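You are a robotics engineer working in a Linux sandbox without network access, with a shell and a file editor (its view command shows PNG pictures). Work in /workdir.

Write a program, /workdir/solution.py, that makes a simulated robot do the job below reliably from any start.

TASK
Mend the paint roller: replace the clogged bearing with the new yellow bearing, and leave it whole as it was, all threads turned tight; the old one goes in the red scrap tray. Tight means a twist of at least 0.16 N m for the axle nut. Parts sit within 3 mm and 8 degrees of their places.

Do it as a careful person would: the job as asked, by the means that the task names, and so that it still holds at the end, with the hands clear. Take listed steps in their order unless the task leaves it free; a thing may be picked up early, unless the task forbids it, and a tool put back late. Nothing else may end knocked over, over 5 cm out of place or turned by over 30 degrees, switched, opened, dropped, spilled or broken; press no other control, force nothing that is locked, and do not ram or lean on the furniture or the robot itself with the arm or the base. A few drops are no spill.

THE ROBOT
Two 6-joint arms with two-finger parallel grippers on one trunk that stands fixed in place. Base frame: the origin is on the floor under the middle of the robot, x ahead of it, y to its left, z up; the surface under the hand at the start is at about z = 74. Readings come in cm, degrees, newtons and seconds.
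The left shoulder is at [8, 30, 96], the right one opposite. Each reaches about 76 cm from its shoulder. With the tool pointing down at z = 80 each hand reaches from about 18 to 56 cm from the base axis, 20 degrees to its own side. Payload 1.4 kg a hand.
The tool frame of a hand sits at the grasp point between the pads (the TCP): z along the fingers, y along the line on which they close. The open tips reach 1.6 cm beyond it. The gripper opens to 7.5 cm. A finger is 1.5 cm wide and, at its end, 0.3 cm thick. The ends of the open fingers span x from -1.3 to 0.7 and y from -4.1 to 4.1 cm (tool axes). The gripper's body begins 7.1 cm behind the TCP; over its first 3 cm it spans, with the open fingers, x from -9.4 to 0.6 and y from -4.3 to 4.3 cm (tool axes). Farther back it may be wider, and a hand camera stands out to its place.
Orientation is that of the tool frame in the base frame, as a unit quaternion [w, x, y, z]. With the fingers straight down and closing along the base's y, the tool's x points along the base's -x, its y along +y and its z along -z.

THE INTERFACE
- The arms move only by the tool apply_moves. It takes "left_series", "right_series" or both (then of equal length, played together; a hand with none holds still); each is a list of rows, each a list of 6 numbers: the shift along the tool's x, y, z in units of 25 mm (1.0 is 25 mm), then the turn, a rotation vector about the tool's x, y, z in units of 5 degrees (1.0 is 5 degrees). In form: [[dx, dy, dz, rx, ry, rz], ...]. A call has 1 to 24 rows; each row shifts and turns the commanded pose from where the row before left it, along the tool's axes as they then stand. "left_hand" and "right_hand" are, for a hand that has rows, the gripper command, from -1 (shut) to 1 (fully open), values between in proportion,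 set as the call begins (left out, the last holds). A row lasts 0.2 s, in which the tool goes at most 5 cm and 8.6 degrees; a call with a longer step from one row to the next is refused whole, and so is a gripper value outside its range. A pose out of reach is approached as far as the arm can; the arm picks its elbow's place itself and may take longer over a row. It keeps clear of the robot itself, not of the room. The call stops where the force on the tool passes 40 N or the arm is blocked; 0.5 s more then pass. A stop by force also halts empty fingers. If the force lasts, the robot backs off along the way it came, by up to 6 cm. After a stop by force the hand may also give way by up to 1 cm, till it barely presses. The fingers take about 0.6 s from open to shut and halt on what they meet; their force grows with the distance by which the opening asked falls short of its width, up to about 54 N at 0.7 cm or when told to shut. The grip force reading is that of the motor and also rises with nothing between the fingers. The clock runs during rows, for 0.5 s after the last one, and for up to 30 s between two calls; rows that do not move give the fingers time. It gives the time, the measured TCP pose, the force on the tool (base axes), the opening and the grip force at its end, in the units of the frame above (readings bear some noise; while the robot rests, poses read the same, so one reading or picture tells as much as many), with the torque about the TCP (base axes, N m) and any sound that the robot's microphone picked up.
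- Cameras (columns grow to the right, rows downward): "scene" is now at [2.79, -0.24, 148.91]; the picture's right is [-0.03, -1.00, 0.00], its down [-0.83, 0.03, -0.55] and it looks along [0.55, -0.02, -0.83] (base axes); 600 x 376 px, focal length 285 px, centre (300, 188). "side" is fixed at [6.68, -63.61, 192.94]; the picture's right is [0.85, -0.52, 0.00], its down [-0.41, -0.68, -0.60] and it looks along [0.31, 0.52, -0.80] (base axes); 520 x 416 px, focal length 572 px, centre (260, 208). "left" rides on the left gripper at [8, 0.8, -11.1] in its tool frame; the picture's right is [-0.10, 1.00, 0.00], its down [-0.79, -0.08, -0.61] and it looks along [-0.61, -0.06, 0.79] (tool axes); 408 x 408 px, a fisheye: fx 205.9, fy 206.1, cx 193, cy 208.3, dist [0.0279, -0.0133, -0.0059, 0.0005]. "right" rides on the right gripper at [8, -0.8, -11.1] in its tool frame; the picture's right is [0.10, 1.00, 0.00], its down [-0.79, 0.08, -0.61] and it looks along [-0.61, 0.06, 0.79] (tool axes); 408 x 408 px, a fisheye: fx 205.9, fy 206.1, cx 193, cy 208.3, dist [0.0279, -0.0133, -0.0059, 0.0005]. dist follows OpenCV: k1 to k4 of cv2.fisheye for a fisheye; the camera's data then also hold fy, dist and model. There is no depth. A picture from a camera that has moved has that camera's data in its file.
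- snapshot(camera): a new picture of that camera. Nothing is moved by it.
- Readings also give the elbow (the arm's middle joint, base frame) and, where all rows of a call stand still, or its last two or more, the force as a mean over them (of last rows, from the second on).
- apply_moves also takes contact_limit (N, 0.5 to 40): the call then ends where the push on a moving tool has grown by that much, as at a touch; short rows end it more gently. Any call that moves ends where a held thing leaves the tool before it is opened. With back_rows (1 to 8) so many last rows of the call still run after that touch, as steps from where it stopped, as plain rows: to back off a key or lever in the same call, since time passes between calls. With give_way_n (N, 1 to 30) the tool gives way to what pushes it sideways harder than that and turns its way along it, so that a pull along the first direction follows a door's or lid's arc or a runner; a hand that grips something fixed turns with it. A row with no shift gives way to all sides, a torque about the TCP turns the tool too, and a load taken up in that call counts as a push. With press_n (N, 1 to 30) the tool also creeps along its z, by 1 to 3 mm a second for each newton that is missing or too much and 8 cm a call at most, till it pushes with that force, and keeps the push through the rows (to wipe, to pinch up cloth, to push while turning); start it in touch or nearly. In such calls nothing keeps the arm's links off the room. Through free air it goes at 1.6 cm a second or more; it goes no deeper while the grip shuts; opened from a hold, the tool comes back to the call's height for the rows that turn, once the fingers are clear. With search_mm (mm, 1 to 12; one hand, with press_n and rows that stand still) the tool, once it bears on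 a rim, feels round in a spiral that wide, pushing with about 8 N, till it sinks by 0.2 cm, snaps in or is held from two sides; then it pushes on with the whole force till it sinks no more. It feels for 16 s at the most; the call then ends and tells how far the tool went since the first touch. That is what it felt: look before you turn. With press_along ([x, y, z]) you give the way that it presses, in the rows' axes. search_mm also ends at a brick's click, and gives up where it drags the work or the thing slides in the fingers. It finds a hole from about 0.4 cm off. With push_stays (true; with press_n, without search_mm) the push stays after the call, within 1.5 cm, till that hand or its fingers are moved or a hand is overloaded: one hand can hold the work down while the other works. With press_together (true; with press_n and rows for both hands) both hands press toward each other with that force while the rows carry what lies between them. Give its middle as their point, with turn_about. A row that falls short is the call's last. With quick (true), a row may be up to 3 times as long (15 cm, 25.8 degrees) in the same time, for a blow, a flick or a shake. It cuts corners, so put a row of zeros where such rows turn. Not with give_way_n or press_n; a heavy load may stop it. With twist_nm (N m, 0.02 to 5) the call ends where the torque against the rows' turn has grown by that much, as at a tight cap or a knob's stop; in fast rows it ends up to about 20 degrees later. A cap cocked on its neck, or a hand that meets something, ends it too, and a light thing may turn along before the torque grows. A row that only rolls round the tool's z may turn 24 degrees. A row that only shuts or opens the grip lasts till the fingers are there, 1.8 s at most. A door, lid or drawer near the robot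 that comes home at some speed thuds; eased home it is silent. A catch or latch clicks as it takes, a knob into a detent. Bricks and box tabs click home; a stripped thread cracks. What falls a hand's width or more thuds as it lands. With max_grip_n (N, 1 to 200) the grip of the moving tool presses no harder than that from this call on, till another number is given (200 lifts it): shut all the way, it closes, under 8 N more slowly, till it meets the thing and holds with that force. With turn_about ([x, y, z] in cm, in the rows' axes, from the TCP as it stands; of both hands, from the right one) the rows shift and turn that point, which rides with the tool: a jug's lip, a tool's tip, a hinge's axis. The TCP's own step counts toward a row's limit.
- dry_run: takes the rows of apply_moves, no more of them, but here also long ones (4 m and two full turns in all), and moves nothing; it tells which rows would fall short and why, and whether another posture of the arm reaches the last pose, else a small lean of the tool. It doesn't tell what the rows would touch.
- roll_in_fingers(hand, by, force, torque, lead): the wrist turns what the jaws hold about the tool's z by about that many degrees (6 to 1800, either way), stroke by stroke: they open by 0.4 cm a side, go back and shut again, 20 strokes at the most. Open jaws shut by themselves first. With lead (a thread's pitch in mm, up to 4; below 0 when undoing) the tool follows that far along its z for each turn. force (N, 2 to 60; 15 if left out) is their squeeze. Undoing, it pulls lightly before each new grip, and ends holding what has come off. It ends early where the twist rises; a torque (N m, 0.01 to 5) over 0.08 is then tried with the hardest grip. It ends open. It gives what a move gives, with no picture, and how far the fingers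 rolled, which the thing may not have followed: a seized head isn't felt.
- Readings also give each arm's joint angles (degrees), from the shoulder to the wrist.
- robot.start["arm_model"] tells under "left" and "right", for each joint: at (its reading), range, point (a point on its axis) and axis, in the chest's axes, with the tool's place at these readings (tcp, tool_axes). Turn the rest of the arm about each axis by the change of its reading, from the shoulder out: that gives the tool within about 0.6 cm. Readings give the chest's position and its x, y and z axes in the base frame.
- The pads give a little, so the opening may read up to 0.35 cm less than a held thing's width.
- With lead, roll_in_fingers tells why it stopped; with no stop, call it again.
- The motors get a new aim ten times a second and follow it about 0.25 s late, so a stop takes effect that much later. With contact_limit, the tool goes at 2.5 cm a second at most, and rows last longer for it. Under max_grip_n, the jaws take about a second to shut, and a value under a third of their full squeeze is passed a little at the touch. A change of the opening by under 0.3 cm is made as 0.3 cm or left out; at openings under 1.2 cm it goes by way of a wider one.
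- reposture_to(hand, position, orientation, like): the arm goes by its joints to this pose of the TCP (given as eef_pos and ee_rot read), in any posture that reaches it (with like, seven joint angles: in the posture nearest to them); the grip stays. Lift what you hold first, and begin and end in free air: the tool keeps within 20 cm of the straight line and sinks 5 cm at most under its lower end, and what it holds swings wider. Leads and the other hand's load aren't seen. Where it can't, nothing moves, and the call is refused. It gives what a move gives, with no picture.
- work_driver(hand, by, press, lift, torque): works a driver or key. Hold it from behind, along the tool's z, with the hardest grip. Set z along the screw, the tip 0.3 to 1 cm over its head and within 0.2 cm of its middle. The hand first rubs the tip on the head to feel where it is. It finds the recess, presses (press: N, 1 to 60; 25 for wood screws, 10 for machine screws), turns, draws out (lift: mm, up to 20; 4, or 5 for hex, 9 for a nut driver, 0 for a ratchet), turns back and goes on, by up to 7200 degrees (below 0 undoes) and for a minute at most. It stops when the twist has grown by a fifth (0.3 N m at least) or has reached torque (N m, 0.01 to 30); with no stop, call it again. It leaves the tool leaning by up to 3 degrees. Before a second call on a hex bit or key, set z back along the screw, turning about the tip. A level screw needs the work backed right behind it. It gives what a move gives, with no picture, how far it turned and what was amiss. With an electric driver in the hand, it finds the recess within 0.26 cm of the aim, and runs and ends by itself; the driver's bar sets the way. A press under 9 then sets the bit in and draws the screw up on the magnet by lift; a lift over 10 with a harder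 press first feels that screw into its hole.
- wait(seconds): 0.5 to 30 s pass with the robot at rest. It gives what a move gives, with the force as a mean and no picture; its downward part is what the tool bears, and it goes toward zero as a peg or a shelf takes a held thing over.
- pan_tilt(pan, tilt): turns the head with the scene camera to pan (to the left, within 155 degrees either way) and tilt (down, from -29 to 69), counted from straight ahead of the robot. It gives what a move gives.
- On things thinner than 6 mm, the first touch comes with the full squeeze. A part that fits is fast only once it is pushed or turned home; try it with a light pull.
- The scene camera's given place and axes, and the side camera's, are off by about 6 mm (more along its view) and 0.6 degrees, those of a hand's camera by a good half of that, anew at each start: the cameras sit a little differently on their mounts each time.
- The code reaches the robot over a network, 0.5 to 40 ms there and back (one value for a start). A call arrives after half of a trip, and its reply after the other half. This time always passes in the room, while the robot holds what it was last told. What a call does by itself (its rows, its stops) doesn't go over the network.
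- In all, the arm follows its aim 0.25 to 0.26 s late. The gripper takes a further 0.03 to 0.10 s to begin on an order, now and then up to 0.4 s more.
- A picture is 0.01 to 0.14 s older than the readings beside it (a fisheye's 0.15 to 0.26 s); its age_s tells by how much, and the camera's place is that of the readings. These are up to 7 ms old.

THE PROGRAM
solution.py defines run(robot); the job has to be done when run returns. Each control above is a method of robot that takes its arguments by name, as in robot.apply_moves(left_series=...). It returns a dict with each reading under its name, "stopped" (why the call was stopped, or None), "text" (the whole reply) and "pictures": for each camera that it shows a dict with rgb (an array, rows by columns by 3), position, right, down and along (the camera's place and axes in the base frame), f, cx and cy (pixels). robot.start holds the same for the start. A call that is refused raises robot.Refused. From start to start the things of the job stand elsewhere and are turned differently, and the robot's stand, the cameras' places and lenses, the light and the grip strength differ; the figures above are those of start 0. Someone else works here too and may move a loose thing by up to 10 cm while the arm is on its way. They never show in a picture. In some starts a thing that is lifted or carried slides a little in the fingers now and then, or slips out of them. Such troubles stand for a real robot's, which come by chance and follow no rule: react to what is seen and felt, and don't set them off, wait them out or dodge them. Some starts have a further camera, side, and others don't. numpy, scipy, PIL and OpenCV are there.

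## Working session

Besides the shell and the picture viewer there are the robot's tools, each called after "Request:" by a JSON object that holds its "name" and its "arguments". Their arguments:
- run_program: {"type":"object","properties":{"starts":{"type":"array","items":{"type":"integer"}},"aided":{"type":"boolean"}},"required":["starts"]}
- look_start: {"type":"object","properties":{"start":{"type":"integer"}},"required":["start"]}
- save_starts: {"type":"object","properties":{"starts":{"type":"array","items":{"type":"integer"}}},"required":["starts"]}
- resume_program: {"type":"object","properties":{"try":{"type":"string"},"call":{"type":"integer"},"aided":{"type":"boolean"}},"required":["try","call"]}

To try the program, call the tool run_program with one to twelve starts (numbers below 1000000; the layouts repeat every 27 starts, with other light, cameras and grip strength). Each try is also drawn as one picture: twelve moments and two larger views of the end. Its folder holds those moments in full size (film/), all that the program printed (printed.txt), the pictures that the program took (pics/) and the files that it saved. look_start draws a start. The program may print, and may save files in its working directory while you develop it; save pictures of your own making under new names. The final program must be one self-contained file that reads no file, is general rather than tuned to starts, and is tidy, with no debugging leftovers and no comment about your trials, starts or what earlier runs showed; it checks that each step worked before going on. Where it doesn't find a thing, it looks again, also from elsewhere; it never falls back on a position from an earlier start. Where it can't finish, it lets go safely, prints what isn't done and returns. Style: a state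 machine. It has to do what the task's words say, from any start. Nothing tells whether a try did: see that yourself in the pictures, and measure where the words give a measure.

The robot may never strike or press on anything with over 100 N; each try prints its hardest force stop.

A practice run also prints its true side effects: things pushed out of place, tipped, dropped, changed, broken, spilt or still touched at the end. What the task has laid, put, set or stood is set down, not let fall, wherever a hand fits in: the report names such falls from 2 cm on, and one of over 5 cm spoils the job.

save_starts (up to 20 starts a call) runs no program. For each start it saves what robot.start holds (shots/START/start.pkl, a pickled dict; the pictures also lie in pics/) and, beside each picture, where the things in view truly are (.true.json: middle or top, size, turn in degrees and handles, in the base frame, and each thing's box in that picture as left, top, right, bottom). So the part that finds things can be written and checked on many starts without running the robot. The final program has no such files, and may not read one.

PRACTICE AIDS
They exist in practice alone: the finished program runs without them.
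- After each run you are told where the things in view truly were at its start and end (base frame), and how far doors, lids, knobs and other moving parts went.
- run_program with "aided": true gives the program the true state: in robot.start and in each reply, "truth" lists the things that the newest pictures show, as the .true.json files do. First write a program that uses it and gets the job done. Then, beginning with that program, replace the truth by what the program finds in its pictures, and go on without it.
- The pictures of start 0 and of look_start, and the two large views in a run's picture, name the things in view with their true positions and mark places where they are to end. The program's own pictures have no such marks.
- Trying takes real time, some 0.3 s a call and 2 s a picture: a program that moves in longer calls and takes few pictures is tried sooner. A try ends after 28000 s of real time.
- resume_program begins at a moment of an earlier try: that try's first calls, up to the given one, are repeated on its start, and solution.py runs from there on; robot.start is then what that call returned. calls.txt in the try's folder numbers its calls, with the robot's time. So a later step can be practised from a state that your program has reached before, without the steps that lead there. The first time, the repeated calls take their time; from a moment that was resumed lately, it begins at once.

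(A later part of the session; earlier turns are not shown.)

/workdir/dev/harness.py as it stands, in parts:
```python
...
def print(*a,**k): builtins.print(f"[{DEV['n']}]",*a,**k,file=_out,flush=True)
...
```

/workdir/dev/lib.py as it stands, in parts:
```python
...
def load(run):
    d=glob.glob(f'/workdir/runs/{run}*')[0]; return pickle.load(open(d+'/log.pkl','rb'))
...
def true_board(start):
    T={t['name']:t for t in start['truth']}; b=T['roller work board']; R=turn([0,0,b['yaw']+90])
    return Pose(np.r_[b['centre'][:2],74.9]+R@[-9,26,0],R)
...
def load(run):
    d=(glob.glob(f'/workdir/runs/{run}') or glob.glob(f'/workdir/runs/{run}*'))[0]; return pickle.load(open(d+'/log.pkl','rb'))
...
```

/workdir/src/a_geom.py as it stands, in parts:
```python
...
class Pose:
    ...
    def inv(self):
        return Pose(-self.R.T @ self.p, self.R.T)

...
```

```bash
cd /workdir; python3 - <<'E'
import pickle,numpy as np
np.set_printoptions(precision=1,suppress=True,linewidth=200)
for run,n in(('035_start41',774),('035_start46',389),('035_start40',1180),('035_start41',231),('035_start66',333)):
    L=pickle.load(open(f'runs/{run}/log.pkl','rb')); c=[x for x in L['log'] if x[0]=='call']
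    print(run)
    for i in range(n-2,n+3):
        x=c[i]; r=x[3]
        if x[1]=='snapshot': continue
        side='left' if 'left_series' in c[n-1][2] else 'right'
        print('  ',i+1,x[1],len(x[2].get(side+'_series',[])),np.array(r[side+'_joint angles']),r[side+'_wrist_force'],r['clock'],[l for l in r['text'].split('\n') if 'reach' in l or 'lean' in l])
E
grep -n "^\[77[0-6]\]" runs/035_start41/out.txt | cut -c1-200; cat dev/texts.py
```

```text
035_start41
   773 apply_moves 24 [-28.7  19.7   0.   81.7  78.1  91.7   5.4] [5.9, 2.0, 2.3] 1233.5 []
   774 apply_moves 5 [-35.1  17.5   0.   83.8  79.6  91.6   2.3] [4.6, 2.2, 1.3] 1235.0 []
   775 apply_moves 0 [-35.1  17.4   0.   83.8  79.6  91.6   2.3] [3.2, 3.0, 1.1] 1236.1 []
   776 apply_moves 0 [-35.1  17.4   0.   83.9  79.6  91.6   2.3] [4.1, 2.4, 0.3] 1241.3 []
   777 wait 0 [-35.1  17.4   0.   83.9  79.6  91.6   2.3] [3.5, 0.8, 0.7] 1242.3 []
035_start46
   388 apply_moves 24 [ 9.3 57.6  0.  35.3 70.5 95.1 13.3] [-0.6, -0.2, -0.3] 644.2 []
   389 apply_moves 6 [ 9.3 56.3  0.  44.1 63.  95.1 13.3] [6.6, -0.7, 1.1] 645.9 []
   390 wait 0 [ 9.3 56.3  0.  44.1 63.  95.1 13.3] [6.8, -0.2, 0.8] 647.0 []
   392 apply_moves 1 [ 9.3 55.9  0.  45.8 62.  95.2 13.7] [4.4, -0.9, -1.2] 647.8 []
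035_start40
   1179 apply_moves 24 [-40.6  14.2   0.   93.2  71.8  89.1 -16.2] [-1.5, 1.0, -0.6] 1673.2 []
   1180 apply_moves 11 [-34.9  20.4   0.   81.4  78.4  90.4  -1. ] [-3.9, 3.0, -1.7] 1675.9 []
   1181 pan_tilt 0 [-34.9  20.4   0.   81.4  78.4  90.4  -1. ] [-4.7, 2.7, -2.7] 1677.0 []
454:[772]      fit end bearing [-0.1   0.02 12.89] tilt 0.0 moved [-0.06  0.02 -0.01] agree 0.94 col 0.85 | err [-0.1   0.02  0.04] tilt 0 foot 12.9
455:[772]      fit nut [-0.11  0.03 14.01] tilt 0.0 moved [-0.01  0.01  0.01] agree 0.78 col 1.00 | err [-0.11  0.03 -0.04] tilt 0 foot 14.0
456:[772]      fit nut [-0.1   0.04 14.  ] tilt 0.0 moved [-0.06  0.03 -0.  ] agree 0.78 col 1.00 | err [-0.1   0.04 -0.05] tilt 0 foot 14.0
457:[772]     = measure_nut 0.01
458:[772] scrap
459:[772]  park
460:[772]   travel [-16.45  25.19  22.7 ]
461:[774]  calibrate [  4. -44.   0.]
462:[775]   travel [ -7.12 -46.02  21.25]
import pickle,glob,re,sys
for d in sorted(sum((glob.glob(f'/workdir/runs/{p}') for p in sys.argv[1:]),[])):
    try: L=pickle.load(open(d+'/log.pkl','rb'))
    except Exception: continue
    n=0
    for x in L['log']:
        if x[0]=='call':
            n+=1
            for l in x[3].get('text','').split('\n'):
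                if not re.match(r'(clock|left_|right_|chest|head |(left|right) joints|taken|stopped in|heard)',l):
                    s='left' if 'left' in l[:12] else 'right'
                    print(d.split('/')[-1],n,l[:170],x[3].get(s+'_joint angles'))Traceback (most recent call last):
  File "<stdin>", line 7, in <module>
IndexError: list index out of range
```

```bash
cd /workdir; python3 dev/texts.py '035*' '032*' | cut -c1-260 | head -40; python3 - <<'E'
import pickle,numpy as np
L=pickle.load(open(f'runs/035_start41/log.pkl','rb')); c=[x for x in L['log'] if x[0]=='call']
for i in range(765,771): print(i+1,c[i][1],{k:(v if 'series' not in k else len(v)) for k,v in c[i][2].items()},c[i][3].get('left_joint angles'),c[i][3].get('left_ft_torque'))
print(c[768][3]['text']); print(c[768][3].keys())
E
```

```text
035_start41 769 left hand out of reach, approached as far as the arm can: row 1 (row 1: the arm can't take that pose from this posture; short by 0.0 cm and 3.0 degrees) [8.2, 36.1, 0.0, 71.1, 64.2, 91.4, 19.9]
035_start44 621 left hand out of reach, approached as far as the arm can: row 1 (row 1: the arm can't take that pose from this posture; short by 0.0 cm and 3.0 degrees) [10.6, 14.2, 0.0, 103.6, 53.6, 92.4, 22.2]
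035_start66 324 the right forearm leant on something, up to 6 N [26.6, 28.5, 0.0, 122.3, 27.3, 98.5, -66.5]
035_start66 325 the right forearm leant on something, up to 4 N [26.6, 28.5, 0.0, 122.3, 27.3, 98.5, -66.5]
035_start66 327 right hand out of reach, approached as far as the arm can: row 1 (row 1: the arm can't take that pose from this posture; short by 0.0 cm and 3.0 degrees) [26.5, 28.3, 0.0, 122.3, 27.2, 98.4, -66.5]
035_start66 327 the right forearm leant on something, up to 4 N [26.5, 28.3, 0.0, 122.3, 27.2, 98.4, -66.5]
766 apply_moves {'left_series': 1, 'left_hand': -1.0} [8.1, 37.4, 0.0, 68.9, 66.2, 91.4, 20.7] [-0.07, -0.08, 0.0]
767 apply_moves {'left_series': 3} [8.3, 36.1, 0.0, 71.1, 64.2, 91.5, 20.3] [0.11, 0.12, 0.22]
768 apply_moves {'left_series': 3} [8.3, 36.1, 0.0, 71.1, 64.1, 91.4, 19.6] [0.03, 0.07, 0.35]
769 apply_moves {'left_series': 3, 'left_hand': 0.24} [8.2, 36.1, 0.0, 71.1, 64.2, 91.4, 19.9] [0.0, 0.03, 0.0]
770 apply_moves {'left_series': 5} [8.1, 36.1, 0.0, 63.4, 72.8, 91.4, 22.3] [0.0, -0.02, -0.05]
771 wait {'seconds': 0.5} [8.1, 36.1, 0.0, 63.4, 72.8, 91.4, 22.3] [0.02, 0.0, -0.05]
clock: 1225.4
left_eef_pos: [47.69, 22.88, 91.41]
left_ee_rot: [0.076, -0.102, 0.992, -0.006]
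left_wrist_force: [-0.1, 0.4, -0.6]
left_mean force: [0.31, 0.03, 0.06]
left_ft_torque: [0.0, 0.03, 0.0]
left_width: 4.69
left_finger_force: 0.2
left_joint angles: [8.2, 36.1, 0.0, 71.1, 64.2, 91.4, 19.9]
left_elbow: [23.4, 27.5, 117.29]
left hand out of reach, approached as far as the arm can: row 1 (row 1: the arm can't take that pose from this posture; short by 0.0 cm and 3.0 degrees)
right_eef_pos: [32.07, -48.28, 98.1]
right_ee_rot: [0.013, 0.298, 0.954, 0.001]
right_wrist_force: [-0.8, -0.9, 0.2]
right_mean force: [0.12, -0.19, -0.12]
right_ft_torque: [-0.03, 0.0, 0.01]
right_width: 7.49
right_finger_force: 0.0
right_joint angles: [-35.3, 18.7, 0.0, 82.2, 77.7, 89.4, -0.6]
right_elbow: [14.59, -36.0, 120.99]
left joints allow a turn about the tool's z of: [140.0, -100.0]
chest position: [-0.0, 0.01, 96.01]
chest axes: [[1.0, 0.0, 0.0], [0.0, 1.0, 0.0], [0.0, 0.0, 1.0]]
head pan, tilt: [0.1, 55.1]
dict_keys(['stopped', 'text', 'clock', 'left_eef_pos', 'left_ee_rot', 'left_wrist_force', 'left_mean force', 'left_ft_torque', 'left_width', 'left_finger_force', 'left_joint angles', 'left_elbow', 'left hand out of reach, approached as far as the arm can', 'right_eef_pos', 'right_ee_rot', 'right_wrist_force', 'right_mean force', 'right_ft_torque', 'right_width', 'right_finger_force', 'right_joint angles', 'right_elbow', "left joints allow a turn about the tool's z of", 'chest position', 'chest axes', 'head pan, tilt', 'truth', 'pictures'])
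```

```bash
cd /workdir; python3 - <<'E'
import glob,re,numpy as np
for d in sorted(glob.glob('runs/032*')+glob.glob('runs/035*')):
    try: t=open(d+'/out.txt').read()
    except: continue
    g=lambda k:(re.findall(r'TRUE '+k+r'[^\[]*\[([^\]]*)\]',t) or [None])[-1]
    s,c,e,n,b=g('sleeve'),g('[a-z ]*core'),g('end bearing'),g('nut'),g('new bearing')
    if not(s and n) or 'Done' not in t: print(d,'-'); continue
    f=lambda x:np.array(x.split(),float)[:2] if x else np.full(2,np.nan)
    n=f(n); print(d[5:],'rel. to nut: sleeve %.2f core %.2f end %.2f new %.2f'%tuple(np.linalg.norm(f(x)-n) for x in(s,c,e,b)),'nut',n,'press' if 'press' in t else '', 'seats',t.count('] seat'))
E
```

```text
032_start27 rel. to nut: sleeve 0.10 core nan end 0.10 new 0.10 nut [0. 0.]  seats 3
032_start28 rel. to nut: sleeve 0.14 core nan end 0.10 new 0.10 nut [0. 0.]  seats 3
032_start29 rel. to nut: sleeve 0.10 core nan end 0.00 new 0.00 nut [ 0.  -0.1]  seats 3
runs/032_start30 -
032_start31 rel. to nut: sleeve 0.22 core nan end 0.10 new 0.10 nut [ 0.  -0.1]  seats 3
032_start32 rel. to nut: sleeve 0.14 core nan end 0.00 new 0.00 nut [0. 0.]  seats 3
032_start33 rel. to nut: sleeve 0.14 core nan end 0.00 new 0.00 nut [-0.1  0. ]  seats 3
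032_start34 rel. to nut: sleeve 0.00 core nan end 0.10 new 0.00 nut [0. 0.]  seats 3
032_start35 rel. to nut: sleeve 0.14 core nan end 0.00 new 0.00 nut [0. 0.]  seats 3
032_start36 rel. to nut: sleeve 0.10 core nan end 0.10 new 0.10 nut [0. 0.]  seats 3
032_start37 rel. to nut: sleeve 0.20 core nan end 0.10 new 0.10 nut [0. 0.]  seats 3
032_start38 rel. to nut: sleeve 0.14 core nan end 0.10 new 0.00 nut [0. 0.]  seats 3
035_start40 rel. to nut: sleeve 0.00 core nan end 0.00 new 0.10 nut [-0.05  0.02] press seats 3
035_start41 rel. to nut: sleeve 0.30 core nan end 0.00 new 0.00 nut [0. 0.]  seats 3
runs/035_start42 -
035_start43 rel. to nut: sleeve 0.10 core nan end 0.10 new 0.10 nut [0. 0.]  seats 3
runs/035_start44 -
035_start45 rel. to nut: sleeve 0.10 core nan end 0.00 new 0.00 nut [0. 0.]  seats 3
035_start46 rel. to nut: sleeve 0.14 core nan end 0.10 new 0.00 nut [0. 0.]  seats 3
035_start48 rel. to nut: sleeve 0.10 core nan end 0.00 new 0.00 nut [0. 0.]  seats 3
runs/035_start50 -
035_start57 rel. to nut: sleeve 0.00 core nan end 0.00 new 0.10 nut [0. 0.] press seats 3
runs/035_start66 -
runs/035_start67 -
```

```bash
cd /workdir; for r in 035_start41 032_start31 032_start37; do echo == $r; awk '/\] seat/{n++} n>=2' runs/$r/out.txt | grep -E "fit sleeve|seat|let_go|put_on|screw_on|fit end" | cut -c1-170 | head -24; done
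```

```text
== 035_start41
[433] seat
[440]      fit sleeve [-0.07 -0.03  3.86] tilt 0.4 moved [ 0.02 -0.04  0.01] agree 0.95 col 0.97 | err [-0.05 -0.   -0.09] tilt 1 foot 3.9
[443]      fit sleeve [0.02 0.03 3.47] tilt 0.4 moved [ 0.01 -0.03  0.02] agree 0.94 col 0.97 | err [-0.    0.05 -0.08] tilt 0 foot 3.6
[443]  let_go sleeve [-0.05 -0.08  3.5 ]
[447]      fit sleeve [-0.09  0.07  3.45] tilt 0.2 moved [-0.05  0.07 -0.05] agree 0.99 col 1.00 | err [-0.1   0.07  0.  ] tilt 0 foot 3.5
[447] put_on
[453]      fit end bearing [  2.08 -20.02   0.01] tilt 0.2 moved [-0.02 -0.02  0.01] agree 1.00 col 0.86 | err [-0.01  0.18  0.06] tilt 0 foot 0.0
[457]      fit end bearing [  2.08 -20.02   0.01] tilt 0.2 moved [-0.01 -0.    0.01] agree 0.97 col 0.83 | err [-0.02  0.18  0.06] tilt 0 foot 0.0
[470]      fit end bearing [  2.02 -20.24   0.04] tilt 0.1 moved [-0.05 -0.22  0.04] agree 0.93 col 0.80 | err [ 0.12  0.17 -0.21] tilt 0 foot 0.2
[473]      fit end bearing [  2.   -19.99   2.35] tilt 0.3 moved [-0.02  0.01  0.03] agree 0.95 col 0.83 | err [ 0.1   0.11 -0.1 ] tilt 1 foot 2.5
[477]      fit end bearing [ 0.1  -0.04 16.8 ] tilt 0.1 moved [-0.02 -0.    0.04] agree 0.81 col 0.99 | err [-0.   -0.04 -0.15] tilt 1 foot 16.9
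[483]      fit end bearing [-0.1  -0.03 15.71] tilt 0.7 moved [-0.03  0.01  0.03] agree 0.81 col 0.96 | err [-0.   -0.02 -0.14] tilt 1 foot 15.8
[486]      fit end bearing [-0.16  0.   14.76] tilt 0.7 moved [-0.03  0.02  0.05] agree 0.59 col 1.00 | err [-0.07  0.01 -0.09] tilt 3 foot 14.7
[486]      fit end bearing [-0.32  0.05 14.97] tilt 2.4 moved [-0.18  0.07  0.27] agree 0.91 col 0.97 | err [-0.24  0.06  0.12] tilt 3 foot 14.7
[490]      fit end bearing [-0.09  0.12 15.49] tilt 0.1 moved [ 0.01 -0.01  0.  ] agree 0.87 col 1.00 | err [-0.19  0.02  0.14] tilt 1 foot 15.3
[504]      fit end bearing [-0.13  0.03 15.81] tilt 1.1 moved [-0.01  0.01  0.  ] agree 0.91 col 1.00 | err [-0.22  0.03  0.16] tilt 0 foot 15.7
[518]      fit end bearing [-0.14  0.09 15.74] tilt 2.5 moved [-0.01  0.01  0.01] agree 0.89 col 1.00 | err [-0.21  0.08  0.19] tilt 2 foot 15.5
[521]      fit end bearing [-0.29  0.12 14.5 ] tilt 4.9 moved [ 0.02  0.   -0.02] agree 0.72 col 0.99 | err [-0.24  0.12  0.14] tilt 4 foot 14.2
[521] seat
[524]      fit end bearing [-0.19  0.03 13.77] tilt 0.7 moved [-0.01 -0.   -0.02] agree 0.65 col 0.91 | err [-0.28  0.03  0.12] tilt 0 foot 13.7
[524]      fit end bearing [-0.03 -0.   13.56] tilt 1.6 moved [ 0.14 -0.04 -0.23] agree 0.74 col 0.87 | err [-0.15 -0.   -0.09] tilt 0 foot 13.7
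[538]      fit end bearing [-0.18  0.02 13.84] tilt 1.4 moved [ 0.01  0.   -0.02] agree 0.65 col 0.95 | err [-0.16  0.13  0.09] tilt 1 foot 13.7
[538]      fit end bearing [-0.17  0.02 13.84] tilt 2.2 moved [ 0.02 -0.   -0.02] agree 0.65 col 0.99 | err [-0.15  0.12  0.09] tilt 1 foot 13.7
[541]      fit end bearing [-0.12  0.04 12.95] tilt 1.2 moved [ 0.02 -0.01 -0.02] agree 0.90 col 0.99 | err [-0.21  0.04  0.1 ] tilt 0 foot 12.9
== 032_start31
[412] seat
[420]      fit sleeve [-0.06 -0.09  4.01] tilt 0.2 moved [ 0.   -0.01 -0.  ] agree 0.92 col 0.94 | err [ 0.05 -0.   -0.14] tilt 1 foot 4.1
[423]      fit sleeve [-0.11 -0.08  3.43] tilt 0.2 moved [ 0.03 -0.02  0.02] agree 0.92 col 0.94 | err [ 0.08  0.02 -0.22] tilt 0 foot 3.6
[423]  let_go sleeve [-0.05 -0.11  3.5 ]
[427]      fit sleeve [-0.23 -0.02  3.45] tilt 0.2 moved [-0.19  0.01 -0.05] agree 0.99 col 1.00 | err [-0.05 -0.01  0.  ] tilt 0 foot 3.5
[427] put_on
[432]      fit end bearing [ -5.26 -14.21   0.02] tilt 0.1 moved [-0.26 -0.07  0.02] agree 0.99 col 1.00 | err [-0.16 -0.21  0.07] tilt 0 foot 0.0
[436]      fit end bearing [ -5.26 -14.21   0.01] tilt 0.2 moved [ 0.   -0.    0.01] agree 0.96 col 0.99 | err [-0.16 -0.21  0.06] tilt 0 foot 0.0
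[443]      fit end bearing [ -5.19 -14.38   0.03] tilt 0.1 moved [ 0.07 -0.17  0.03] agree 0.98 col 1.00 | err [-0.09 -0.18 -0.02] tilt 0 foot 0.0
[446]      fit end bearing [ -5.2  -14.09   2.46] tilt 0.3 moved [-0.01 -0.    0.02] agree 1.00 col 1.00 | err [0.11 0.1  0.11] tilt 0 foot 2.4
[450]      fit end bearing [-0.13 -0.22 16.58] tilt 0.2 moved [-0.01 -0.    0.01] agree 0.96 col 1.00 | err [-0.13  0.08  0.03] tilt 0 foot 16.5
[465]      fit end bearing [-0.05  0.01 15.64] tilt 0.4 moved [-0.02  0.01  0.01] agree 0.96 col 1.00 | err [-0.25  0.01  0.09] tilt 0 foot 15.6
[470]      fit end bearing [-0.13 -0.07 15.6 ] tilt 0.2 moved [-0.01  0.    0.01] agree 0.96 col 1.00 | err [-0.22  0.03  0.05] tilt 0 foot 15.5
[474]      fit end bearing [-0.13 -0.07 15.62] tilt 0.2 moved [-0.01  0.    0.01] agree 0.96 col 1.00 | err [-0.23  0.03  0.07] tilt 0 foot 15.5
[477]      fit end bearing [-0.29 -0.01 14.37] tilt 2.6 moved [ 0.02  0.   -0.03] agree 0.58 col 0.99 | err [-0.16  0.08  0.12] tilt 2 foot 14.2
[477]      fit end bearing [-0.2  -0.03 14.25] tilt 3.1 moved [ 0.11 -0.02 -0.16] agree 0.62 col 0.99 | err [-0.07  0.06 -0.  ] tilt 2 foot 14.2
[477] seat
[492]      fit end bearing [-0.17  0.01 13.82] tilt 0.8 moved [-0.    0.01 -0.01] agree 0.69 col 0.94 | err [-0.16  0.11  0.07] tilt 1 foot 13.7
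[506]      fit end bearing [-0.15 -0.01 13.93] tilt 1.0 moved [-0.01 -0.   -0.  ] agree 0.77 col 1.00 | err [-0.14  0.09  0.08] tilt 1 foot 13.8
[509]      fit end bearing [-0.13 -0.01 12.91] tilt 1.1 moved [ 0.03 -0.01 -0.02] agree 0.83 col 1.00 | err [-0.12  0.09 -0.04] tilt 0 foot 12.9
[511]      fit end bearing [-0.13  0.01 12.88] tilt 1.1 moved [ 0.01 -0.   -0.02] agree 0.83 col 1.00 | err [-0.12  0.11 -0.07] tilt 0 foot 12.9
[511]  let_go end bearing [-0.04 -0.02 12.9 ]
[515]      fit end bearing [-0.16  0.06 12.88] tilt 0.2 moved [-0.12  0.08 -0.02] agree 0.90 col 1.00 | err [-0.16  0.06  0.03] tilt 0 foot 12.9
[515] put_on
== 032_start37
[378] seat
[387]      fit sleeve [-0.15 -0.18  3.87] tilt 0.6 moved [-0.03 -0.02  0.02] agree 0.92 col 0.97 | err [-0.02  0.05 -0.18] tilt 1 foot 4.0
[390]      fit sleeve [-0.1  -0.06  3.42] tilt 0.3 moved [ 0.07 -0.04 -0.  ] agree 0.92 col 0.96 | err [ 0.09 -0.04 -0.23] tilt 0 foot 3.6
[390]  let_go sleeve [-0.1 -0.1  3.5]
[394]      fit sleeve [-0.22 -0.03  3.43] tilt 0.3 moved [-0.14 -0.01 -0.07] agree 1.00 col 1.00 | err [-0.04  0.07 -0.02] tilt 0 foot 3.5
[394] put_on
[399]      fit end bearing [ -2.99 -12.95  -0.01] tilt 0.2 moved [-0.04 -0.01 -0.01] agree 1.00 col 0.88 | err [-0.09  0.15  0.04] tilt 0 foot 0.0
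[403]      fit end bearing [ -2.98 -12.93  -0.02] tilt 0.3 moved [ 0.01  0.02 -0.02] agree 0.97 col 0.78 | err [-0.07  0.17  0.03] tilt 0 foot 0.0
[413]      fit end bearing [ -3.04 -13.01  -0.02] tilt 0.1 moved [-0.07 -0.09 -0.02] agree 1.00 col 0.73 | err [-0.04  0.19 -0.07] tilt 0 foot 0.0
[416]      fit end bearing [ -2.96 -12.99   2.28] tilt 0.7 moved [ 0.01 -0.01 -0.02] agree 1.00 col 0.73 | err [-0.05  0.2   0.03] tilt 0 foot 2.3
[420]      fit end bearing [ 0.04  0.04 16.62] tilt 0.2 moved [-0.01 -0.01  0.01] agree 0.98 col 0.99 | err [-0.16  0.13  0.07] tilt 0 foot 16.6
[426]      fit end bearing [-0.11  0.03 15.53] tilt 0.4 moved [-0. -0.  0.] agree 0.92 col 0.97 | err [-0.21  0.13  0.08] tilt 1 foot 15.4
[429]      fit end bearing [-0.32  0.07 14.49] tilt 1.8 moved [ 0.01 -0.   -0.03] agree 0.63 col 0.96 | err [-0.2   0.06  0.03] tilt 1 foot 14.4
[429]      fit end bearing [-0.16  0.02 14.28] tilt 1.5 moved [ 0.17 -0.05 -0.23] agree 0.65 col 0.98 | err [-0.05  0.02 -0.17] tilt 1 foot 14.4
[429] seat
[444]      fit end bearing [-0.16  0.02 13.84] tilt 0.5 moved [ 0.   -0.   -0.01] agree 0.71 col 0.92 | err [-0.16  0.12 -0.01] tilt 0 foot 13.8
[447]      fit end bearing [-0.15  0.04 12.91] tilt 0.7 moved [ 0.02 -0.01 -0.01] agree 0.85 col 1.00 | err [-0.15  0.03 -0.04] tilt 0 foot 12.9
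[449]      fit end bearing [-0.15  0.05 12.89] tilt 1.0 moved [ 0.    0.   -0.01] agree 0.83 col 1.00 | err [-0.14  0.05 -0.06] tilt 0 foot 12.9
[449]  let_go end bearing [-0.07 -0.01 12.9 ]
[453]      fit end bearing [-0.21  0.07 12.88] tilt 0.2 moved [-0.14  0.08 -0.02] agree 0.89 col 1.00 | err [-0.11  0.07  0.03] tilt 0 foot 12.9
[453] put_on
[525] screw_on
[528]      fit end bearing [-0.15  0.05 12.9 ] tilt 0.0 moved [-0.06  0.07 -0.  ] agree 0.80 col 0.96 | err [-0.05  0.05  0.05] tilt 0 foot 12.9
[544]      fit end bearing [-0.16  0.05 12.89] tilt 0.0 moved [-0.07  0.07 -0.01] agree 0.90 col 0.93 | err [-0.06  0.05  0.04] tilt 0 foot 12.9
```

```bash
cd /workdir; cat > /tmp/tr.py <<'E'
exec(open('/workdir/dev/lib.py').read())
for run,a in (('035_start41',440),('032_start31',420),('032_start37',387)):
    L=load(run); B=true_board(L['start']); n=0; last=None; print(run)
    for x in L['log']:
        if x[0]=='call':
            n+=1
            if n>=a and x[1]=='snapshot':
                T={k:B.inv(t['centre'])[:2].round(2) for t in x[3].get('truth',[]) for k in('sleeve','core','black end') if k in t['name'] and 'centre' in t}
                s=T.get('sleeve')
                if s is not None and (last is None or abs(s-last).max()>.01): print('  ',n,T); last=s
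E
python3 /tmp/tr.py
```

```text
035_start41
   440 {'core': array([0. , 0.1]), 'sleeve': array([0., 0.]), 'black end': array([  2.1, -20.2])}
   541 {'sleeve': array([0. , 0.1]), 'black end': array([0.1, 0. ])}
   547 {'sleeve': array([0. , 0.2]), 'black end': array([ 0. , -0.1])}
   772 {'sleeve': array([0. , 0.3]), 'black end': array([0., 0.])}
032_start31
   420 {'core': array([0. , 0.1]), 'sleeve': array([-0.1, -0.1]), 'black end': array([ -5.1, -14. ])}
   423 {'core': array([-0.1,  0.1]), 'sleeve': array([-0.2, -0.1]), 'black end': array([ -5.1, -14. ])}
   427 {'core': array([-0.1,  0.1]), 'sleeve': array([-0.2,  0. ]), 'black end': array([ -5.1, -14. ])}
   509 {'sleeve': array([-0.2, -0.1]), 'black end': array([ 0. , -0.1])}
   515 {'sleeve': array([-0.2,  0. ]), 'black end': array([0., 0.])}
   558 {'sleeve': array([-0.2, -0.1]), 'black end': array([0., 0.])}
   684 {'sleeve': array([-0.2,  0. ]), 'black end': array([0., 0.])}
032_start37
   387 {'core': array([-0.1,  0. ]), 'sleeve': array([-0.1, -0.2]), 'black end': array([ -2.9, -13.1])}
   390 {'core': array([-0.1,  0.1]), 'sleeve': array([-0.2,  0. ]), 'black end': array([ -2.9, -13.1])}
   394 {'core': array([-0.1,  0.1]), 'sleeve': array([-0.2, -0.1]), 'black end': array([ -2.9, -13.1])}
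   447 {'sleeve': array([-0.1, -0.1]), 'black end': array([0., 0.])}
   453 {'sleeve': array([-0.2, -0.1]), 'black end': array([-0.1,  0. ])}
   671 {'sleeve': array([-0.2,  0. ]), 'black end': array([-0.1,  0. ])}
```

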